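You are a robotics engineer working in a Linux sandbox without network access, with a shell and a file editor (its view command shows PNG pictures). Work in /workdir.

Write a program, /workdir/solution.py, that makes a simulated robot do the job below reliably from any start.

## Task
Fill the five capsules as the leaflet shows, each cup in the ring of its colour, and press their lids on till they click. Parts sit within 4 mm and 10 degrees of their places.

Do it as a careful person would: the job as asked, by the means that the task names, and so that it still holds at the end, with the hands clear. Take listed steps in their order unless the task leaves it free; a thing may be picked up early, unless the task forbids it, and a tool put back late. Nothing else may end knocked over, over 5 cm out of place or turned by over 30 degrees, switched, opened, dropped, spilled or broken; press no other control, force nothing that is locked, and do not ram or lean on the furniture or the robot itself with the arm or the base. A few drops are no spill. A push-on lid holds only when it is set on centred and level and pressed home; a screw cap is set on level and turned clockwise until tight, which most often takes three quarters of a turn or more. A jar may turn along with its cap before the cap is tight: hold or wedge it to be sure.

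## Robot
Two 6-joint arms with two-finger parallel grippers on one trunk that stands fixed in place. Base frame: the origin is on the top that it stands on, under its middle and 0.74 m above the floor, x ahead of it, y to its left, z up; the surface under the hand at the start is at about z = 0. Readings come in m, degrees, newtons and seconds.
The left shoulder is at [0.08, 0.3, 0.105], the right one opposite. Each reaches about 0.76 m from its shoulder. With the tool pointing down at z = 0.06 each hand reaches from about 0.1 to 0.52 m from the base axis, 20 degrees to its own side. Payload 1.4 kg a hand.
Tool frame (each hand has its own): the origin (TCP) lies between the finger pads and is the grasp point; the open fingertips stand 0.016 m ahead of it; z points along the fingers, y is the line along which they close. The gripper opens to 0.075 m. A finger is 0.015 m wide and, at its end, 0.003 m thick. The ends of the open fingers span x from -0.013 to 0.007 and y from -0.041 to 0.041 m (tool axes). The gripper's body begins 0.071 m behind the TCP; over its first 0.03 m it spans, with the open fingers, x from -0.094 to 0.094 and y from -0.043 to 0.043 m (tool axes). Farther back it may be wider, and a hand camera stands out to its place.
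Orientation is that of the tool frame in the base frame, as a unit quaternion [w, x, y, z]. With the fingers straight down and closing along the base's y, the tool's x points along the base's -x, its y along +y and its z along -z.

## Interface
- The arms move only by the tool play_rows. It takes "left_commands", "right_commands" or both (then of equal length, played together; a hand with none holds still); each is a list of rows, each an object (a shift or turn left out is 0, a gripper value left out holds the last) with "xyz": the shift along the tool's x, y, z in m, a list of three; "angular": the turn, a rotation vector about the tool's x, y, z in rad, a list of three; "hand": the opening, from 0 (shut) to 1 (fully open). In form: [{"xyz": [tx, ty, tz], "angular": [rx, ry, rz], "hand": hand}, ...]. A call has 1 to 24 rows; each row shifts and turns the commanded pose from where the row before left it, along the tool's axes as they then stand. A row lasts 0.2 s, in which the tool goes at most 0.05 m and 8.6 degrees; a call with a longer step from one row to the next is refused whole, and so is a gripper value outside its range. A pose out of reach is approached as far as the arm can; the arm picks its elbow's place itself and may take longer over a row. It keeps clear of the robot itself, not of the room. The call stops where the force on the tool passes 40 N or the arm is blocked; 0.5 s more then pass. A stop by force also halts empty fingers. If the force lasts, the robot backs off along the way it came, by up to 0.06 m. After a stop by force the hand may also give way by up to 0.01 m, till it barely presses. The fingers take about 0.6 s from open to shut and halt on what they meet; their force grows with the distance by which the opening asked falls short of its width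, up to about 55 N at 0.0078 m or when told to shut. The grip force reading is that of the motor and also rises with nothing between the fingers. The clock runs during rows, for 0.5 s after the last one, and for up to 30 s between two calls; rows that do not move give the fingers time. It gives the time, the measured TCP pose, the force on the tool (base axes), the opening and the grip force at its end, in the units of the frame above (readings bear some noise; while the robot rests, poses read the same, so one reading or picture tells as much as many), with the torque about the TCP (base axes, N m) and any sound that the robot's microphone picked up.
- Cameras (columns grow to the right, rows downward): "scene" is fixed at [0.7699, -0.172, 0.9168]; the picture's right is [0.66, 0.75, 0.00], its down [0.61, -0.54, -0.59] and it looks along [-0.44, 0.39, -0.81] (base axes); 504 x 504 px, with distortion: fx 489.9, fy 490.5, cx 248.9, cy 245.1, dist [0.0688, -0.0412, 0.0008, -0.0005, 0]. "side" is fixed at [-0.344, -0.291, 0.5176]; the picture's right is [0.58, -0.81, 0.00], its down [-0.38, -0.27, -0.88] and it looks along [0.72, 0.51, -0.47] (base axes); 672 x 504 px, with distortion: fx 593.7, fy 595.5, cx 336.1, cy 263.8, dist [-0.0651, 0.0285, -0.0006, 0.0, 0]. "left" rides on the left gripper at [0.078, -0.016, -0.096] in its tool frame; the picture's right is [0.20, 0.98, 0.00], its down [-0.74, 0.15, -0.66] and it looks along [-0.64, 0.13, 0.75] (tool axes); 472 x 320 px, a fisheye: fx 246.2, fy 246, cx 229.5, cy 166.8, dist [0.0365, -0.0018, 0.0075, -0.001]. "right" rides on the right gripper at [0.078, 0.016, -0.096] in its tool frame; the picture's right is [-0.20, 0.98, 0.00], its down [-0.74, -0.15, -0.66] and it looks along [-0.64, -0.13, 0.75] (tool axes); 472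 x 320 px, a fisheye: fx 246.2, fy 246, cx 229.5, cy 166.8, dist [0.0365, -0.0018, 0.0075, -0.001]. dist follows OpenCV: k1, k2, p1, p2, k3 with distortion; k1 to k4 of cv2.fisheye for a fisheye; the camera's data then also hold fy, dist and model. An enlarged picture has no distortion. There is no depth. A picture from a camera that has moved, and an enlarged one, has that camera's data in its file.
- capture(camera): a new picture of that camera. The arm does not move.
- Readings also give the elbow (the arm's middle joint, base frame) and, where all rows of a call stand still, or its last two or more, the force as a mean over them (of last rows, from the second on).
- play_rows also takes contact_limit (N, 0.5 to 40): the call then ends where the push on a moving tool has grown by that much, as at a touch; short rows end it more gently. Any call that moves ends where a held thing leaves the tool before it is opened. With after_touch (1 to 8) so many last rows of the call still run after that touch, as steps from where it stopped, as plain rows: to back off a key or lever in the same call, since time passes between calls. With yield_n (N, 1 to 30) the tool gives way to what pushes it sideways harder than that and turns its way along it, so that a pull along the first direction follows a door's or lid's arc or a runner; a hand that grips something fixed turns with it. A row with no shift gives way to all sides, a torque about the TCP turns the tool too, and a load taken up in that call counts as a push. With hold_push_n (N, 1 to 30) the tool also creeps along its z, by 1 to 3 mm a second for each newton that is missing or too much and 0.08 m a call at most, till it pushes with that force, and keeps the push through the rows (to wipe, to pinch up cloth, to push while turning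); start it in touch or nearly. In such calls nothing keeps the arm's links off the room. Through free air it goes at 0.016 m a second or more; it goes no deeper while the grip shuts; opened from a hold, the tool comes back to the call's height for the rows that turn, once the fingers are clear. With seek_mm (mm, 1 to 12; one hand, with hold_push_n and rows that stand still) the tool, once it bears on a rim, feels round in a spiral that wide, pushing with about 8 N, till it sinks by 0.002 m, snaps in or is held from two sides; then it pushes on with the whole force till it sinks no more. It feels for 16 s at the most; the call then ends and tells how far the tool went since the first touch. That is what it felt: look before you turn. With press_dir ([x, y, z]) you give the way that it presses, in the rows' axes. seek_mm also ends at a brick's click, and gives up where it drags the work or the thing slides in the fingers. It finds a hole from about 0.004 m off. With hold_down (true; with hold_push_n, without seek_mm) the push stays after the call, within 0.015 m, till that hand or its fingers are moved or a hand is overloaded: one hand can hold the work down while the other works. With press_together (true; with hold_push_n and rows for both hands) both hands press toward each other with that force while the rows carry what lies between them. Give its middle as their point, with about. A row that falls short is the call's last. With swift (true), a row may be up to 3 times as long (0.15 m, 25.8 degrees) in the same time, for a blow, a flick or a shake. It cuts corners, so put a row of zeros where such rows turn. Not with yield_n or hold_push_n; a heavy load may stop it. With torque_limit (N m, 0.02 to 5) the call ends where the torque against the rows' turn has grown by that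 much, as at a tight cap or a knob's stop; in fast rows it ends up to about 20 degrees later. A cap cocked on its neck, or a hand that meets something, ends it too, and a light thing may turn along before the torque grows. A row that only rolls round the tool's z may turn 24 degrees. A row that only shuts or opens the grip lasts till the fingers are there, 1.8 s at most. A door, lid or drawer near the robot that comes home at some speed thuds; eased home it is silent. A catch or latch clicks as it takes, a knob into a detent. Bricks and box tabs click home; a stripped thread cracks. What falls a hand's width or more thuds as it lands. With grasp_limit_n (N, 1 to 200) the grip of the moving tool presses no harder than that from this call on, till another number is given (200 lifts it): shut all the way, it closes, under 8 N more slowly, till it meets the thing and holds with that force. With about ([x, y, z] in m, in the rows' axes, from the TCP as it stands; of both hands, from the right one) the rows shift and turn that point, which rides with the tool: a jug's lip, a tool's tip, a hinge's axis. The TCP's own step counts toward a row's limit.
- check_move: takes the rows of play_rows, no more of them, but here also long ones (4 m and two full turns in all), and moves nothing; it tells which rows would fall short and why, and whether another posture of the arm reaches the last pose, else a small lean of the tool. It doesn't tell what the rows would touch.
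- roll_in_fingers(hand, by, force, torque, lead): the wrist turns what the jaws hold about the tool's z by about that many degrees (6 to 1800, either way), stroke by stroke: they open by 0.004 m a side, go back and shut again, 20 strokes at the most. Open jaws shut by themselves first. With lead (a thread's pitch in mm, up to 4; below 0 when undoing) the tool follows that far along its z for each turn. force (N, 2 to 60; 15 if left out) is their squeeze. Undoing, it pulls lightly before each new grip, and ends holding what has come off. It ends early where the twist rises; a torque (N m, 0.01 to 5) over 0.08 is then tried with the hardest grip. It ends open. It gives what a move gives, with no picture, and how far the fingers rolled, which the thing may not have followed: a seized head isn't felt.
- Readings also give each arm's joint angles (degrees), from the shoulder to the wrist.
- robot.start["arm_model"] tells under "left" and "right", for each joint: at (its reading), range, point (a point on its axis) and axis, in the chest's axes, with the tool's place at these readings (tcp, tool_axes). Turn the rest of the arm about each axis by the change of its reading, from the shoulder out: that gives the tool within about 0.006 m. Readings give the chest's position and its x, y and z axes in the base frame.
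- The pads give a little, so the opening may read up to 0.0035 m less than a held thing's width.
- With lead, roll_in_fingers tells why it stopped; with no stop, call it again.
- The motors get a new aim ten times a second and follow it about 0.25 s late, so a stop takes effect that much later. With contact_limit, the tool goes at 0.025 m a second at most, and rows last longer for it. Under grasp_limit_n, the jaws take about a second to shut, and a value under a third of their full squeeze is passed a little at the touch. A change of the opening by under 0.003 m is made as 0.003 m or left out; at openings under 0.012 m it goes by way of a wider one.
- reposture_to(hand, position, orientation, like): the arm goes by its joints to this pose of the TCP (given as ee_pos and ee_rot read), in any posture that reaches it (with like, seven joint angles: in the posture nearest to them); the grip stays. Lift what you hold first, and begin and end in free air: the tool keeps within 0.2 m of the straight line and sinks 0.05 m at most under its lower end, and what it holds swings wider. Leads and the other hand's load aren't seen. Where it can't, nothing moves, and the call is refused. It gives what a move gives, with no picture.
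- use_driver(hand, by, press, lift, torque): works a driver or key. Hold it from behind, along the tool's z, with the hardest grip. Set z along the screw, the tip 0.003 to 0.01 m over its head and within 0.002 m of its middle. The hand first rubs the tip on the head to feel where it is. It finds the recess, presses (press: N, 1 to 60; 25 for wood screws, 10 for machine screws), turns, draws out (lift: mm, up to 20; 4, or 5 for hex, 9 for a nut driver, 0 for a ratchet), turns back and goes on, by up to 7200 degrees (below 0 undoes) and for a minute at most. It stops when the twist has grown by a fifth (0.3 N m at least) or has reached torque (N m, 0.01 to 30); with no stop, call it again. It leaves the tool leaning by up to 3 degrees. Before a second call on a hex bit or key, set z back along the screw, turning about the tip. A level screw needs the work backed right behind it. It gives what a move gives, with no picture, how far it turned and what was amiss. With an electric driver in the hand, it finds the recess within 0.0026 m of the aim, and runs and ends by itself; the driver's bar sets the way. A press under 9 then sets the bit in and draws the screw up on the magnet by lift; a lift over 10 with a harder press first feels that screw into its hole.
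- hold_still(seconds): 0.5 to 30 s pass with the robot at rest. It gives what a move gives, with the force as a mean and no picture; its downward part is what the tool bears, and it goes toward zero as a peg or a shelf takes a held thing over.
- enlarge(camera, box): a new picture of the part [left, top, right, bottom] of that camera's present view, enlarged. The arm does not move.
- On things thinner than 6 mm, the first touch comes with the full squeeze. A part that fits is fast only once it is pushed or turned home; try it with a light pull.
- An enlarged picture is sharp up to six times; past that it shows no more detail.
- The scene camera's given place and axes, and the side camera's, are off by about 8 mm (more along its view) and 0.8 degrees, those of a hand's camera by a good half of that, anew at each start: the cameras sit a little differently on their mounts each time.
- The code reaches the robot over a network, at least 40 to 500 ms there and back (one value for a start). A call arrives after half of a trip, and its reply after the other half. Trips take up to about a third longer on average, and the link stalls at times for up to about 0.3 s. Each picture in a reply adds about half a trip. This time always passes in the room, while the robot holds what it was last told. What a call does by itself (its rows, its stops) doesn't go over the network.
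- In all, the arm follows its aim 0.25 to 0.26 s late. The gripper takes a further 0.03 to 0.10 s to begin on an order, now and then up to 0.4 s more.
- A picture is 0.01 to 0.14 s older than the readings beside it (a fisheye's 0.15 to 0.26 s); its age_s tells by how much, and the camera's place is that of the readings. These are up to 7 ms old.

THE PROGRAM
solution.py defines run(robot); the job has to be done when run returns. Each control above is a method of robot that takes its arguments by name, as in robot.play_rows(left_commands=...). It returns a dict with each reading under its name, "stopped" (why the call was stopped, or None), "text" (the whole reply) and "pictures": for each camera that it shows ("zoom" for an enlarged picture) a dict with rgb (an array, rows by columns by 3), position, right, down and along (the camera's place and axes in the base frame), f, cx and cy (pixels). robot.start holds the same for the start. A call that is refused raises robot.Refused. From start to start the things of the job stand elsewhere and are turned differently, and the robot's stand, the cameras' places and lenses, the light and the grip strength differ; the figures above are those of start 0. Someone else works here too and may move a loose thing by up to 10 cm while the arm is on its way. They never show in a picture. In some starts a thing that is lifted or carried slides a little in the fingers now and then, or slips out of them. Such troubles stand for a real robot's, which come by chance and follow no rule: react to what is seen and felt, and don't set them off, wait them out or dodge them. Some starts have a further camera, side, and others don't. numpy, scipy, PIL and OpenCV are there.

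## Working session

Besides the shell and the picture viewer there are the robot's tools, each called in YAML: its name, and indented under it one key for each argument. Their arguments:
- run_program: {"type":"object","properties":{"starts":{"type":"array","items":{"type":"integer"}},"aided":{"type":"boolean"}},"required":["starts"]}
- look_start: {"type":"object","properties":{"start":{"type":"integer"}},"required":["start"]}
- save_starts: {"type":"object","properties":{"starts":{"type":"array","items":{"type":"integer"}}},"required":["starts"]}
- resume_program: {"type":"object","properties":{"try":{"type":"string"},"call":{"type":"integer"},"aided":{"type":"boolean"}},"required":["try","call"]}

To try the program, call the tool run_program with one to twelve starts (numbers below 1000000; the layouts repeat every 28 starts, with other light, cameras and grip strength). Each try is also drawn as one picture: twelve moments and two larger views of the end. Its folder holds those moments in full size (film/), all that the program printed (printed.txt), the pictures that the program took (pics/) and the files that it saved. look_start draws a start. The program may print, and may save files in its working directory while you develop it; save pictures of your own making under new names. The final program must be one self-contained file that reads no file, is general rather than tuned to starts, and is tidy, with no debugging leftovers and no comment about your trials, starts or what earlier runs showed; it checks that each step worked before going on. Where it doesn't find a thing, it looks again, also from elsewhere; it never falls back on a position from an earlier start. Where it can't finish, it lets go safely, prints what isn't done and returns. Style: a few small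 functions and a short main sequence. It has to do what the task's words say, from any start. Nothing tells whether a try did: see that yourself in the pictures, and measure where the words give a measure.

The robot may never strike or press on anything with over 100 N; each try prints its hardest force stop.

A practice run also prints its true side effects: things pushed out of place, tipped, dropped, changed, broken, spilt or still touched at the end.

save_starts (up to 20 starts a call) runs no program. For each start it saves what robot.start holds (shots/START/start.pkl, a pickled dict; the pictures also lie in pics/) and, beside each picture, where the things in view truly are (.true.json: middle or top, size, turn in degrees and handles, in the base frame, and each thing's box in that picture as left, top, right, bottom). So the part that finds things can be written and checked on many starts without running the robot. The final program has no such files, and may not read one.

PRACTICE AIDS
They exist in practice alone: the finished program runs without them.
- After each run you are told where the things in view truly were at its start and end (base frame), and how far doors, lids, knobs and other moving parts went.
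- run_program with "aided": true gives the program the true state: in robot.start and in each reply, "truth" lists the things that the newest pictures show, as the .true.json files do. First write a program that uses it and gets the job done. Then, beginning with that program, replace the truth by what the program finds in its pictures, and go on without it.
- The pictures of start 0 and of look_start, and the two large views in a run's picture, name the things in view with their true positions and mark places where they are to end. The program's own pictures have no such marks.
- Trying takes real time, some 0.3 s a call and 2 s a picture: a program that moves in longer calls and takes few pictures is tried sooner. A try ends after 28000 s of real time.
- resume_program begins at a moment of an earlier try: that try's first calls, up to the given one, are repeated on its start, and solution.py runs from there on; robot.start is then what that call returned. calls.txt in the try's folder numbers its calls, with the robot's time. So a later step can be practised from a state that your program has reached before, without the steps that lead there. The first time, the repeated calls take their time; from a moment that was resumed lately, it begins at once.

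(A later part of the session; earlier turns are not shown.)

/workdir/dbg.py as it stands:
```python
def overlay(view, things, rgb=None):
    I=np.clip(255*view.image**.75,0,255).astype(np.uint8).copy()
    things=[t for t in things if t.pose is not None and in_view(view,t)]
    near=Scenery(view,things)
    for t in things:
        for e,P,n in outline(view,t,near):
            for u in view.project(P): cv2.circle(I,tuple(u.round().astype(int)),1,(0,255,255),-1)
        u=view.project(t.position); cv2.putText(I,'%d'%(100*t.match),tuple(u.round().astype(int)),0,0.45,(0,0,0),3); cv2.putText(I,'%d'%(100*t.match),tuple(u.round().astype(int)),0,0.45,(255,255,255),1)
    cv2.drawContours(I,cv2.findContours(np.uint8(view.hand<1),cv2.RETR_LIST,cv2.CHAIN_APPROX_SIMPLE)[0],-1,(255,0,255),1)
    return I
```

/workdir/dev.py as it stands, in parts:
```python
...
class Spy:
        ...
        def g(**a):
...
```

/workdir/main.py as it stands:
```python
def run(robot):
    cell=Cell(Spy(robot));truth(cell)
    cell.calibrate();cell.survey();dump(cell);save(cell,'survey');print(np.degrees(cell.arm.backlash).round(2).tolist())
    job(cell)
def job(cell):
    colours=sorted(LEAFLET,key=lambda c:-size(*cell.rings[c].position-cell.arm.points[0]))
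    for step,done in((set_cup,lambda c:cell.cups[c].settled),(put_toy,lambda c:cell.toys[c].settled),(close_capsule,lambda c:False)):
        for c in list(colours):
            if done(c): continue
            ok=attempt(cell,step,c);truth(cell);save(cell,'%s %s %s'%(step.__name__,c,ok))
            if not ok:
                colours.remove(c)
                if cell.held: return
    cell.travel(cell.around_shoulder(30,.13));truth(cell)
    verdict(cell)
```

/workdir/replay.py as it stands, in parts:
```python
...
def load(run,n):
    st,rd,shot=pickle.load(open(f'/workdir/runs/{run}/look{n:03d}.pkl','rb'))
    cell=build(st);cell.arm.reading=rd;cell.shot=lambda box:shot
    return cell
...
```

```bash
cd /workdir; cat > ev5.py <<'E'
# history of each toy's offset in its cup (changes only)
import sys,glob,pickle,numpy as np
C=dict(duck='green',die='pink',car='blue',star='red',ball='yellow');SY=dict(duck=360,die=90,car=360,star=72,ball=1e-3)
w=lambda a,p:(a+p/2)%p-p/2
for d in sorted(sum((glob.glob('runs/%s*'%a) for a in sys.argv[1].split(',')),[])):
    f=open(d+'/log.pkl','rb');H={k:[] for k in C};snaps=[]
    while True:
        try: n,k,a,r=pickle.load(f)
        except EOFError: break
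        if 'snap' in r['text']: snaps.append(n)
        T=r.get('truth') or [];g=lambda *ws:next((x for x in T if all(q in x['name'] for q in ws)),None)
        for t,c in C.items():
            x,u,h=g(t),g(c,'cup'),g('holder')
            if x and u and h and u['centre'][2]>.04 and .035<x['centre'][2]<.0445:
                e=np.r_[(np.array(x['centre'])-u['centre'])[:2]*1e3,w(x['yaw']-h['yaw'],SY[t]),x['tilt'] if t!='ball' else 0,u['tilt']]
                if np.hypot(*e[:2])<15 and (not H[t] or np.hypot(*(e-H[t][-1][1])[:2])>1.5 or np.abs(e-H[t][-1][1])[2:].max()>2.5): H[t].append((n,e))
    print(d[5:],'snaps',snaps)
    for t in C:
        if len(H[t])>1 or len(sys.argv)>2: print('   %-4s'%t,' '.join('%d(%+d,%+d y%+d%s%s)'%(n,*np.round(e[:3]),' t%d'%e[3] if e[3]>1 else '',' cup t%d'%e[4] if e[4]>1 else '') for n,e in H[t][:9]))
E
python3 ev5.py 029
```

```text
029_start10 snaps [459]
   duck 244(-8,+0 y+53 t50) 265(-8,+2 y+54 t53) 441(-8,+3 y+50 t54)
   die  276(-3,-1 y+0) 490(-4,-1 y+3) 516(-5,-2 y+1 t4 cup t4) 517(-5,-2 y+2)
   ball 382(-5,+0 y+0 cup t2) 383(-7,+0 y+0)
029_start16 snaps [505, 580, 637, 717, 766]
   die  318(-1,+0 y+0) 564(-1,+0 y+1 t6 cup t6) 570(-2,-1 y+0) 571(-2,+1 y+1)
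   star 399(+1,-2 y+1) 683(+1,-1 y+1 t4 cup t4) 687(+1,-1 y+1)
029_start17 snaps [394, 441, 489, 545, 591]
   car  277(-3,-2 y-7) 473(-3,-1 y-10)
   star 312(+2,-2 y-3) 516(+3,-1 y-5 t3 cup t3) 521(+3,-1 y-5)
   ball 343(+1,+0 y+0) 575(+1,+0 y+0 cup t6) 576(+2,-1 y+0)
029_start18 snaps [432, 488, 536, 616, 672]
   die  263(+0,+0 y-1) 470(+1,+1 y+0 t4 cup t4) 476(+0,+1 y+2)
   star 335(+6,+1 y+0) 598(+4,+2 y-3 t2 cup t2)
   ball 378(+1,+1 y+0) 652(+1,+1 y+0 cup t9) 653(+2,+0 y+0 cup t2)
029_start20 snaps [471, 560, 611, 658]
   duck 259(-1,-2 y-12) 438(-1,-4 y-12) 468(+1,-4 y-12) 472(+0,-4 y-13 t3 cup t3) 474(+1,-4 y-13)
   die  295(-4,+2 y-4 t3 cup t3) 296(-3,+2 y-4) 527(-4,+1 y-1) 540(-4,-1 y-3)
   car  328(+1,-3 y-3 t7 cup t7) 469(+2,-4 y-5 t4 cup t4) 471(+1,-4 y-7) 599(+3,-3 y-5 t2 cup t2)
   star 360(+1,+0 y-1 t4 cup t4) 362(+1,+0 y-2)
   ball 400(+1,+1 y+0 cup t3) 402(+2,-5 y+0) 686(+5,-4 y+0 cup t4) 691(+1,+1 y+0) 711(+1,+1 y+0 cup t4) 716(+2,+1 y+0) 736(+2,+1 y+0 cup t3) 741(+1,+1 y+0) 761(+2,+1 y+0 cup t3)
029_start23 snaps [504, 550, 681, 761, 818]
   duck 253(-3,-2 y-2) 564(-4,-4 y-2)
   car  324(+1,+0 y+1) 666(+2,+1 y+11)
   star 352(+1,-1 y+0) 743(+3,+0 y+0)
   ball 390(+6,-2 y+0 cup t9) 392(+6,-2 y+0) 800(+6,-2 y+0 cup t5) 806(-3,+6 y+0)
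029_start24 snaps [507]
   die  298(+2,+0 y+1 cup t2) 304(+2,+1 y+1 t3 cup t3)
   star 386(+2,-1 y+2 t3 cup t3) 387(+2,+0 y+2)
029_start6 snaps [453, 506, 607, 661]
   duck 243(+0,-2 y+1) 434(+2,-1 y+4 t3 cup t3) 440(+1,-1 y+4 t2)
   die  275(+0,+2 y+0) 490(+0,+2 y-1 t3 cup t3) 495(+1,+2 y-2)
   car  311(+2,+3 y+5) 555(-1,+3 y+6) 609(+1,+3 y+5)
   star 344(+1,-1 y+1) 646(+2,+1 y+0)
   ball 392(+2,+0 y+0) 695(+1,-1 y+0 cup t3) 700(+1,+0 y+0) 711(+2,+0 y+0 cup t3) 716(+1,+0 y+0) 729(+1,+0 y+0 cup t5) 733(+2,-1 y+0 cup t8) 734(+1,+0 y+0) 749(+1,+0 y+0 cup t7)
```

```bash
cd /workdir; ls; wc -l p1_vision.py p2_arm.py p3_job.py dbg.py dev.py main.py; cat p1_vision.py
```

```text
ba.py
dbg.py
dev.py
duckviews.pkl
ev.py
ev2.py
ev3.py
ev4.py
ev5.py
fingfit.py
fr.py
lib0.py
main.py
mk.sh
mont.py
mounts.pkl
old
p1_vision.py
p2_arm.py
p3_job.py
pics
poses.pkl
replay.py
res.py
res2.py
res3.py
runs
seq.py
sh2.py
shapefit.py
sheet.py
shots
solution.py
start0
t10.py
t11.py
t12.py
t13.py
t20.py
t21.py
t22.py
t23.py
t24.py
t25.py
t30.py
t31.py
t32.py
t33.py
t34.py
t35.py
t4.py
t5.py
t6.py
t7.py
t8.py
t9.py
v
vis0.py
  480 p1_vision.py
  212 p2_arm.py
  501 p3_job.py
   10 dbg.py
  111 dev.py
   15 main.py
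 1329 total
"""Fill the five capsules as the leaflet shows: cups into rings, toys into cups, lids pressed on.

The left arm does the job. Its readings are some degrees off, so every move is guided by its hand
camera: outline models of the parts are fitted to each picture, which tells both where the parts
are and where the fingers truly are. Shapes are given in mm, all else in m and degrees.
"""
import itertools
from dataclasses import dataclass

import cv2
import numpy as np
from scipy.linalg import block_diag
from scipy.spatial.transform import Rotation

LEAFLET = {'pink': 'die', 'blue': 'car', 'green': 'duck', 'yellow': 'ball', 'red': 'star'}
MM = 0.001
BOARD, PLATE = 0.006, 0.0288          # heights of the board's top and of the holder's plate
CUP_FLOOR, LID_SEAT = 0.0024, 0.0243   # above a cup's foot
FULL_OPENING = 0.075


class Trouble(Exception):
    """A step didn't work out."""


# ---------------------------------------------------------------- geometry

def turn(vector):
    return cv2.Rodrigues(np.asarray(vector, float))[0]


def turn_of(matrix):
    return Rotation.from_matrix(matrix[:3, :3]).as_rotvec()


def about_z(degrees):
    return turn([0, 0, np.radians(degrees)])


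def pose_of(position, axes=np.eye(3)):
    pose = np.eye(4)
    pose[:3, :3], pose[:3, 3] = axes, position
    return pose


def nudged(pose, step, pivot=None):
    """The pose shifted by step[:3] and turned by step[3:] about the pivot, in the outer axes."""
    pivot = pose[:3, 3] if pivot is None else pivot
    rotation = turn(step[3:])
    return pose_of(pivot + step[:3] + rotation @ (pose[:3, 3] - pivot), rotation @ pose[:3, :3])


def difference(to, origin):
    """The step that nudges one pose into another."""
    return np.r_[to[:3, 3] - origin[:3, 3], turn_of(to[:3, :3] @ origin[:3, :3].T)]


def raised(pose, height):
    return nudged(pose, np.array([0, 0, height, 0, 0, 0]))


def placed(pose, points):
    return points @ pose[:3, :3].T + pose[:3, 3]


def yaw_of(pose):
    return np.degrees(np.arctan2(pose[1, 0], pose[0, 0]))


def tilt_of(pose):
    return np.degrees(np.arccos(np.clip(pose[2, 2], -1, 1)))


def bearing(vector):
    return np.degrees(np.arctan2(vector[1], vector[0]))


def wrapped(degrees, period=360):
    return (degrees + period / 2) % period - period / 2


def doubt_of(shift, angle, axes=np.eye(3)):
    """The covariance of a pose that may be off by so many mm along these axes and degrees about them."""
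    root = block_diag(axes * shift * MM, axes * np.radians(angle))
    return root @ root.T


# ---------------------------------------------------------------- shapes of the parts

def lathe(profile, at=(0, 0, 0), squash=1, count=40):
    angle = np.linspace(0, 2 * np.pi, count, endpoint=False)
    return np.vstack([np.c_[r * np.cos(angle), squash * r * np.sin(angle), np.full(count, z)]
                      for r, z in profile]) + at


def sphere(radius, at):
    return lathe([(radius * np.sin(a), radius * np.cos(a)) for a in np.linspace(0, np.pi, 14)], at, count=28)


def block(size, at, rounding=1.0):
    corners = np.array([(x, y, z) for x in (-1, 1) for y in (-1, 1) for z in (-1, 1)])
    facets = np.maximum(corners[1:], 0) / np.linalg.norm(np.maximum(corners[1:], 0), axis=1)[:, None]
    return (corners[:, None] * (np.array(size) / 2 + rounding * (facets - 1))).reshape(-1, 3) + at


def star_point(degrees):
    corners = [(x, y, z) for x, y in ((0, 0), (3.9, 5.4), (0, 13.1), (-3.9, 5.4)) for z in (0, 14.3)]
    return np.array(corners) @ about_z(degrees).T


@dataclass
class Shape:
    parts: list                 # (kind of edge, corners of a convex piece)
    radius: float
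    height: float
    symmetry: float = 0         # the turn after which it looks the same; 0 if round
    width: float = 0            # between the fingers
    grip: tuple = (0, 0, 0)     # where the middle between the fingertips goes
    headings: tuple = tuple(range(0, 360, 15))
    drop: float = 0             # height from which it is let go, as the fingers don't fit deeper into a cup
    lowest: float = -1          # the outline below this height is too faint to use


SHAPES = {
    'ring': Shape([('rim', lathe([(28.36, 0), (28.36, 12.2)])), ('hole', lathe([(24.52, 0)])),
                   ('hole', lathe([(24.52, 11)]))], 28.4, 12.2),
    'cup': Shape([('rim', lathe([(14, 0), (19, 2), (22.5, 6), (23.65, 13), (23.9, 24.3)])),
                  ('lip', lathe([(21.5, 24.3), (21.5, 27.7), (20.5, 29)])), ('mouth', lathe([(18.72, 29)]))],
                 24, 29, width=48, grip=(0, 0, 17), lowest=10.5),
    'lid': Shape([('shell', lathe([(24.1, 0.5), (24.04, 12.2), (23.4, 15), (22.1, 17.4), (20.2, 19.6), (17.6, 21.4),
                                   (14.5, 23), (10.9, 24.3), (7.2, 25.2), (3.5, 25.8), (0, 26.05)]))],
                 24, 26, width=48, grip=(0, 0, 5)),
    'ball': Shape([('rim', sphere(11.88, (0, 0, 11.7)))], 12, 23.6, width=24, grip=(0, 0, 8.5), drop=21),
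    'die': Shape([('rim', block((18.2, 18.2, 18.3), (0, 0, 9.15), 2.1))],
                 11, 18.3, 90, 18, (0, 0, 12), (0, 90, 180, 270), 10),
    'car': Shape([('rim', block((24.4, 12, 6.5), (0, 0, 7.15))), ('rim', block((13.4, 11.3, 8.3), (-2.1, 0, 12.15)))],
                 12, 16.3, 360, 15, (0, 0, 10), (0, 180), 10),
    'duck': Shape([('rim', lathe([(8.6, 0), (11.9, 9), (6.8, 12.6)], (-0.6, 0, 0), 0.765, 24)),
                   ('head', sphere(5.8, (4.8, 0, 17.2))), ('beak', block((5, 4.9, 1.8), (11.5, 0, 16.5), 0.5))],
                  11, 23, 360, 12, (3.5, 0, 14), (0, 180), 8),
    'star': Shape([('rim', star_point(72 * k)) for k in range(5)],
                  12, 14.3, 72, 25, (0, 0, 8.5), tuple(range(0, 360, 36)), 21),
}
TOY_COLOURS = {'ball': 'orange', 'die': 'white', 'car': 'red', 'duck': 'yellow', 'star': 'purple'}
HUES = {'red': (-4.5, 13, .45), 'orange': (14, 28, .72), 'yellow': (38, 57, .5), 'green': (62, 150, .25),
        'blue': (218, 256, .3), 'purple': (258, 305, .42), 'pink': (-42, -4.5, .25), 'wood': (18, 38, .22),
        'beak': (10, 32, .64)}
HOLLOW = ('hole', 'mouth')
CUT_BY = {'rim': ('rim', 'lip', 'head', 'beak'), 'head': ('rim', 'beak'), 'beak': ('head',), 'hole': ('hole',)}


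def finger_shape(opening):
    """Both fingers in the tool frame; a level is (distance from the tip, back edge, thickness)."""
    levels = [(0, -5.4, 2.5), (24, -25, 6.8), (55, -50, 26), (70, -60, 34)]
    corners = [[(x, opening / MM / 2 + 0.24 + y, 16 - up) for x in (7, back) for y in (0, thick)]
               for up, back, thick in levels]
    return Shape([('rim', np.array(a + b) * (1, side, 1)) for side in (-1, 1) for a, b in zip(corners, corners[1:])],
                 0, 0)


@dataclass(eq=False)
class Thing:
    name: str
    colour: str
    shape: Shape
    floor: float = BOARD
    pose: np.ndarray = None     # of the middle of its foot; None while its place isn't known
    settled: bool = False       # part of the holder, or seen to be in its place there
    match: float = 0            # share of its outline that the last picture confirmed
    cover: float = 0            # share of its outline along which its colour was seen
    shown: float = 0            # share of its outline that wasn't hidden in it

    @property
    def place(self):
        if self.pose is None:
            raise Trouble(f"the {self.name} isn't where it was")
        return self.pose

    @property
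    def position(self):
        return self.place[:3, 3]


# ---------------------------------------------------------------- pictures

def sample(image, pixels):
    pixels = pixels.astype(np.float32)
    return cv2.remap(image, pixels[..., 0], pixels[..., 1], cv2.INTER_LINEAR, borderMode=cv2.BORDER_CONSTANT)


class View:
    """An enlarged picture of the hand camera, with a mask for each colour and the camera's pose."""

    def __init__(self, shot, white):
        self.image = cv2.GaussianBlur(shot['rgb'].astype(np.float32), (0, 0), 0.8) / np.float32(255 * white)
        hue, saturation, value = cv2.split(cv2.cvtColor(self.image, cv2.COLOR_RGB2HSV))
        masks = {name: ((hue - low) % 360 < high - low) & (saturation > least) & (value > .04)
                 for name, (low, high, least) in HUES.items()}
        masks['white'] = (saturation < .27) & (value > .13)
        masks['milky'] = masks['white'] & (value > .3) & (self.image[..., 2] > 1.05 * self.image[..., 0])
        masks['dark'] = (saturation < .45) & (value < .27)
        self.masks = {name: mask.astype(np.float32) for name, mask in masks.items()}
        self.size, self.focal, self.centre = len(value), shot['f'], np.array([shot['cx'], shot['cy']])
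        axes = np.array([shot['right'], shot['down'], shot['along']]).T
        self.pose = pose_of(shot['position'], turn(turn_of(axes)))
        self.hand = np.full((self.size, self.size), 9, np.float32)     # 0 where the hand and its load hide the room

    def pivot(self):
        return placed(self.pose, np.array([0, 0, 0.125]))

    def local(self, points):
        return (points - self.pose[:3, 3]) @ self.pose[:3, :3]

    def project(self, points):
        local = self.local(points)
        return local[..., :2] / np.maximum(local[..., 2:], 0.02) * self.focal + self.centre


def white_of(rgb):
    """The colour of grey in a picture of the grey fingers."""
    pixels = cv2.blur(rgb.astype(np.float32), (5, 5)).reshape(-1, 3) + 1
    shade = pixels.mean(1)
    tint = pixels / shade[:, None]
    fingers = np.median(tint[shade < np.percentile(shade, 12)], axis=0)
    return np.median(tint[np.abs(tint - fingers).max(1) < 0.06], axis=0)


def within(polygon, pixels, margin):
    side = np.roll(polygon, -1, 0) - polygon
    normal = side[:, ::-1] * (1, -1) / (np.linalg.norm(side, axis=1)[:, None] + 1e-9)
    return (pixels @ normal.T - (polygon * normal).sum(1)).max(1) < margin


def silhouettes(view, thing):
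    """For each piece of a thing: its kind of edge and its corners round the outline, in space and in pixels."""
    pieces = []
    for edge, corners in thing.shape.parts:
        points = placed(thing.pose, corners * MM)
        pixels = view.project(points)
        order = cv2.convexHull(pixels.astype(np.float32), returnPoints=False)[:, 0]
        pieces.append((edge, points[order], pixels[order]))
    return pieces


def covers(view, thing, pixels):
    solid, through = np.zeros(len(pixels), bool), []
    for edge, _, polygon in silhouettes(view, thing):
        if edge == 'hole':
            through.append(within(polygon, pixels, -2))
        else:
            solid |= within(polygon, pixels, 2)
    return solid & ~np.all(through, 0) if through else solid


def distance_map(view, thing, distance, margin):
    """A thing's distance where it covers the picture, else 9; one sees on into a cup's mouth."""
    layer = np.full_like(view.hand, 9)
    for edge, _, pixels in silhouettes(view, thing):
        polygon = np.int32(pixels.round())
        cv2.fillConvexPoly(layer, polygon, {'hole': 9, 'mouth': distance + 0.02}.get(edge, distance))
        if edge not in HOLLOW:
            cv2.polylines(layer, [polygon], True, distance, 2 * margin + 1)
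    return layer


class Scenery:
    """Things in a view, and for each pixel how far off the nearest of them is."""

    def __init__(self, view, things):
        self.things, self.nearest = things, view.hand.copy()
        for thing in things:
            np.minimum(self.nearest, distance_map(view, thing, distance_to(view, thing), 2), out=self.nearest)


def distance_to(view, thing):
    middle = thing.position + (0, 0, thing.shape.height * MM / 2)
    return float(np.linalg.norm(view.local(middle))) + (0.03 if thing.shape is SHAPES['ring'] else 0)


def in_view(view, thing):
    depth = view.local(thing.position)[2]
    return depth > 0.05 and np.abs(view.project(thing.position) - view.size / 2).max() < view.size / 2 + 12 / depth


def along_outline(edge, corners, polygon):
    """Evenly spread points round one piece, and their normals in the picture, which point away from its colour."""
    side = np.roll(polygon, -1, 0) - polygon
    length = np.linalg.norm(side, axis=1) + 1e-9
    run = np.r_[0, np.cumsum(length)]
    along = np.arange(1, run[-1], np.clip(run[-1] / 80, 2.5, 8))
    k = np.searchsorted(run, along) - 1
    points = corners[k] + ((along - run[k]) / length[k])[:, None] * (np.roll(corners, -1, 0) - corners)[k]
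    return points, (side[:, ::-1] * (1, -1) / length[:, None])[k] * (-1 if edge in HOLLOW else 1)


def outline(view, thing, scenery):
    """The part of a thing's outline that is neither hidden nor set against its own colour,
    as a list of (kind of edge, points, normals)."""
    pieces, visible, whole = silhouettes(view, thing), [], 0
    alike = [other for other in scenery.things if other.colour == thing.colour and other is not thing]
    for edge, corners, polygon in pieces:
        if edge == 'lip':       # too shiny to show a true edge
            continue
        points, normals = along_outline(edge, corners, polygon)
        pixels = view.project(points)
        keep = (points - thing.position) @ thing.pose[:3, 2] > thing.shape.lowest * MM
        for other_edge, _, other in pieces:
            if other is not polygon and other_edge in CUT_BY.get(edge, ()):
                keep &= within(other, pixels, -0.5) if edge == 'hole' else ~within(other, pixels, 0.5)
        whole += keep.sum()
        column, row = np.clip(pixels, 0, view.size - 1).astype(int).T
        keep &= np.abs(pixels - view.size / 2).max(1) < view.size / 2 - 8
        keep &= scenery.nearest[row, column] > distance_to(view, thing) - 0.001
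        for other in alike if edge != 'mouth' else []:
            keep &= ~covers(view, other, pixels + 3 * normals)
        if keep.any():
            visible.append((edge, points[keep], normals[keep]))
    thing.shown = sum(len(points) for _, points, _ in visible) / max(whole, 1)
    return visible


def find_edges(view, colour, edge, points, normals, reach):
    """How many pixels along each normal the colour's edge truly lies (nan where there is none),
    and whether the colour is there on the inner side."""
    band = int(round(3 * MM * view.focal / view.local(points)[:, 2].mean())) if edge == 'shell' else 0
    steps, count = np.arange(-2 * reach - 12 - band, 2 * reach + 7) / 2, 4 * reach + 1
    line = view.project(points)[:, None] + steps[:, None] * normals[:, None]
    across = (normals[:, ::-1] * (-1.2, 1.2))[:, None]
    shade = sum(sample(view.image, line + k * across) for k in (-1, 0, 1)) / 3
    mask = sample(view.masks['beak' if edge == 'beak' else colour], line)
    inside, outside = np.maximum(mask[:, 6:6 + count], 0.7 * mask[:, :count]), mask[:, -count:]
    outer, inner = shade[:, 14:-4], shade[:, 10:-8]
    change = (outer - inner) / (0.04 + (outer + inner).mean(2, keepdims=True) / 2)
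    if edge == 'mouth':
        strength = 1.7 * np.maximum(-change.mean(2), 0)
        inside, outside = np.maximum(inside, outside), 0 * outside
        score = strength * inside
    else:
        contrast = np.linalg.norm(change, axis=2)
        strength = contrast[:, band:]
        score = strength + contrast[:, :count] / 2 if band else strength
        score = score * inside * (1 - outside * (0.5 if band else 1))
    rows, best = np.arange(len(points)), np.clip(score.argmax(1), 1, count - 2)
    for _ in range(2 if band else 1):
        here = strength[rows, best]
        best = np.clip(best + (strength[rows, best + 1] > here) - (strength[rows, best - 1] > here), 1, count - 2)
    before, peak, after = (strength[rows, best + k] for k in (-1, 0, 1))
    offset = best / 2 - reach + (before - after) / 4 / np.minimum(before - 2 * peak + after, -1e-6)
    offset[(peak < np.maximum(before, after)) | (peak < 0.09) | (score.max(1) < 0.07)] = np.nan
    return offset, inside[:, 2 * reach] > 0.5


EDGE_WEIGHT = 0.2       # of one point of an outline, per square pixel
SWELL = 0.15 * MM       # by which a whole outline may look too wide or too narrow
FIXED = doubt_of(1e-3, 1e-3)


def edge_terms(view, thing, scenery, reach):
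    """What the edges near a thing's outline say of its pose and the camera's, as a matrix [curvature | pull]."""
    terms, counts = np.diag([0] * 12 + [SWELL ** -2, 0]), np.array([0, 0, 1e-6])
    for edge, points, normals in outline(view, thing, scenery):
        offset, coloured = find_edges(view, thing.colour, edge, points, normals, reach)
        weight = np.nan_to_num(EDGE_WEIGHT / (1 + (4 * offset / reach) ** 2))
        local = view.local(points)
        scale = view.focal / local[:, 2:]
        slope = np.c_[normals, -(normals * local[:, :2]).sum(1) / local[:, 2]] * scale @ view.pose[:3, :3].T
        rows = np.c_[slope, np.cross(points - thing.position, slope),
                     -slope, -np.cross(points - view.pivot(), slope), scale, np.nan_to_num(offset)]
        terms += rows.T @ (rows * weight[:, None])
        counts += np.sum(np.abs(offset) < 1.3), coloured.sum(), len(points)
    thing.match, thing.cover = counts[:2] / counts[2]
    return np.delete(terms - np.outer(terms[12], terms[12]) / terms[12, 12], 12, 1)[:12]


def fit(view, things, doubt, known, reaches, shift=(0, 0, 0)):
    """Move things and camera till the outlines lie on the picture's edges, beginning with a shift of the camera.
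    Doubt is the covariance of their poses, the camera's last; returns what is left of it."""
    prior, total = np.linalg.inv(doubt), np.r_[np.zeros(len(doubt) - 6), shift, 0, 0, 0]
    view.pose = nudged(view.pose, total[-6:])
    scenery = Scenery(view, known)
    for reach in reaches:
        curvature, pull = prior.copy(), -prior @ total
        for k, thing in enumerate(things):
            if in_view(view, thing):
                slots, terms = np.r_[6 * k:6 * k + 6, -6:0], edge_terms(view, thing, scenery, reach)
                if reach > 4 or thing.match > 0.25:
                    curvature[np.ix_(slots, slots)] += terms[:, :-1]
                    pull[slots] += terms[:, -1]
        step = np.linalg.solve(curvature, pull)
        total += step
        view.pose = nudged(view.pose, step[-6:], view.pivot())
        for thing, own in zip(things, step.reshape(-1, 6)):
            thing.pose = nudged(thing.pose, own)
        if np.abs(step.reshape(-1, 6)[:, :3]).max() > 1.5 * MM:
            scenery = Scenery(view, known)
    return np.linalg.inv(curvature)


def best_shift(view, things, scenery, reach):
    """The level shift, by reach at most, after which the things' colours fit the picture best."""
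    span = np.linspace(-reach, reach, 2 * int(min(reach / MM, 12 + reach / 0.008)) + 1)
    shifts = np.stack(np.meshgrid(span, span, [0]), -1).reshape(-1, 1, 3)
    score = -3 * np.linalg.norm(shifts[:, 0], axis=1) / reach
    for thing in things:
        mask = cv2.blur(view.masks[seeking_colour(thing)], (5, 5))
        for edge, points, normals in outline(view, thing, scenery):
            if edge != 'mouth':
                pixels = view.project(points[::2] + shifts)
                score += (sample(mask, pixels - 5 * normals[::2]) - sample(mask, pixels + 5 * normals[::2])).sum(1)
    return shifts[score.argmax(), 0]


def seeking_colour(thing):
    return 'milky' if thing.shape is SHAPES['lid'] else thing.colour


def board_in(view):
    """Mask of the wooden board with all that stands on it."""
    wood = cv2.morphologyEx(np.uint8(view.masks['wood']), cv2.MORPH_OPEN, np.ones((3, 3)))
    contours = cv2.findContours(wood, cv2.RETR_EXTERNAL, cv2.CHAIN_APPROX_SIMPLE)[0]
    mask = np.zeros(wood.shape, np.float32)
    if contours:
        least = max(map(cv2.contourArea, contours)) / 8
        cv2.fillConvexPoly(mask, cv2.convexHull(np.vstack([c for c in contours if cv2.contourArea(c) >= least])), 1)
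    return mask


def likely_spots(view, thing, mask, region):
    """Places in a region of a thing's floor where a patch of the mask has about its size, the likeliest first."""
    shape, cell = thing.shape, 2
    span = np.arange(-150, 151) * cell * MM
    ground = np.stack(np.meshgrid(span + view.pose[0, 3], span + view.pose[1, 3], [thing.floor]), -1)[:, :, 0]
    plan = sample(mask, view.project(ground + (0, 0, shape.height * MM / 2)))
    plan *= (view.local(ground)[..., 2] > 0.05) & (np.linalg.norm(view.local(ground), axis=2) < 0.33)
    radius = np.hypot(*np.mgrid[-24:25, -24:25]) * cell
    if shape is SHAPES['ring']:
        on, off = np.abs(radius - 26.5) < 2.5, (radius < 16) | (np.abs(radius - 40) < 3)
    else:
        on, off = radius < 0.65 * shape.radius, np.abs(radius - shape.radius - shape.height / 2 - 3) < 3
    score = cv2.filter2D(plan, -1, on / on.sum() - off / off.sum())
    score = cv2.GaussianBlur(score, (0, 0), 1.5)
    peaks = (score == cv2.dilate(score, np.ones((11, 11)))) & (score > 0.35) & (sample(region, view.project(ground)) > 0.5)
    return ground[peaks][np.argsort(-score[peaks])][:4]


def best_fit(view, thing, poses, doubt, known, least_shown):
    """Fit a thing from each of these poses and keep the best; one turned like the first wins a near tie."""
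    best = (0, 0, 0, None)
    for pose in poses:
        thing.pose = pose
        fit(view, [thing], block_diag(doubt, FIXED), known, (10, 8, 6, 4, 3, 3))
        score = thing.match - 0.04 * np.linalg.norm(difference(thing.pose, poses[0])[3:])
        if thing.shown > least_shown and score > best[0]:
            best = (score, thing.match, thing.shown, thing.pose)
    _, thing.match, thing.shown, thing.pose = best


def turned_poses(thing, position, yaw):
    turns = sorted(np.arange(-thing.shape.symmetry / 2, thing.shape.symmetry / 2, 18), key=abs)
    return [pose_of(position, about_z(yaw + extra)) for extra in turns or [0]]


def filled(mask):
    contours = cv2.findContours(np.uint8(mask), cv2.RETR_EXTERNAL, cv2.CHAIN_APPROX_SIMPLE)[0]
    return cv2.drawContours(np.zeros(mask.shape, np.float32), contours, -1, 1, -1)


def search(view, thing, known, region, yaw):
    """Look for a thing that stands in a region of the picture; its pose stays None if it isn't there."""
    scenery, poses = Scenery(view, known), []
    mask = view.masks[seeking_colour(thing)] * (scenery.nearest > 8)
    for spot in likely_spots(view, thing, filled(mask) if thing.shape is SHAPES['cup'] else mask, region):
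        thing.pose = pose_of(spot, about_z(yaw))
        poses += turned_poses(thing, spot + best_shift(view, [thing], scenery, thing.shape.radius * MM / 2), yaw)
    best_fit(view, thing, poses, doubt_of((10, 10, 6), (0.1, 0.1, 20)), known, 0.6)
    if thing.match < 0.5:
        thing.pose = None
        return
    ray = thing.position - view.pose[:3, 3]
    thing.pose[:3, 3] += ray * (thing.floor - thing.position[2]) / ray[2]
```

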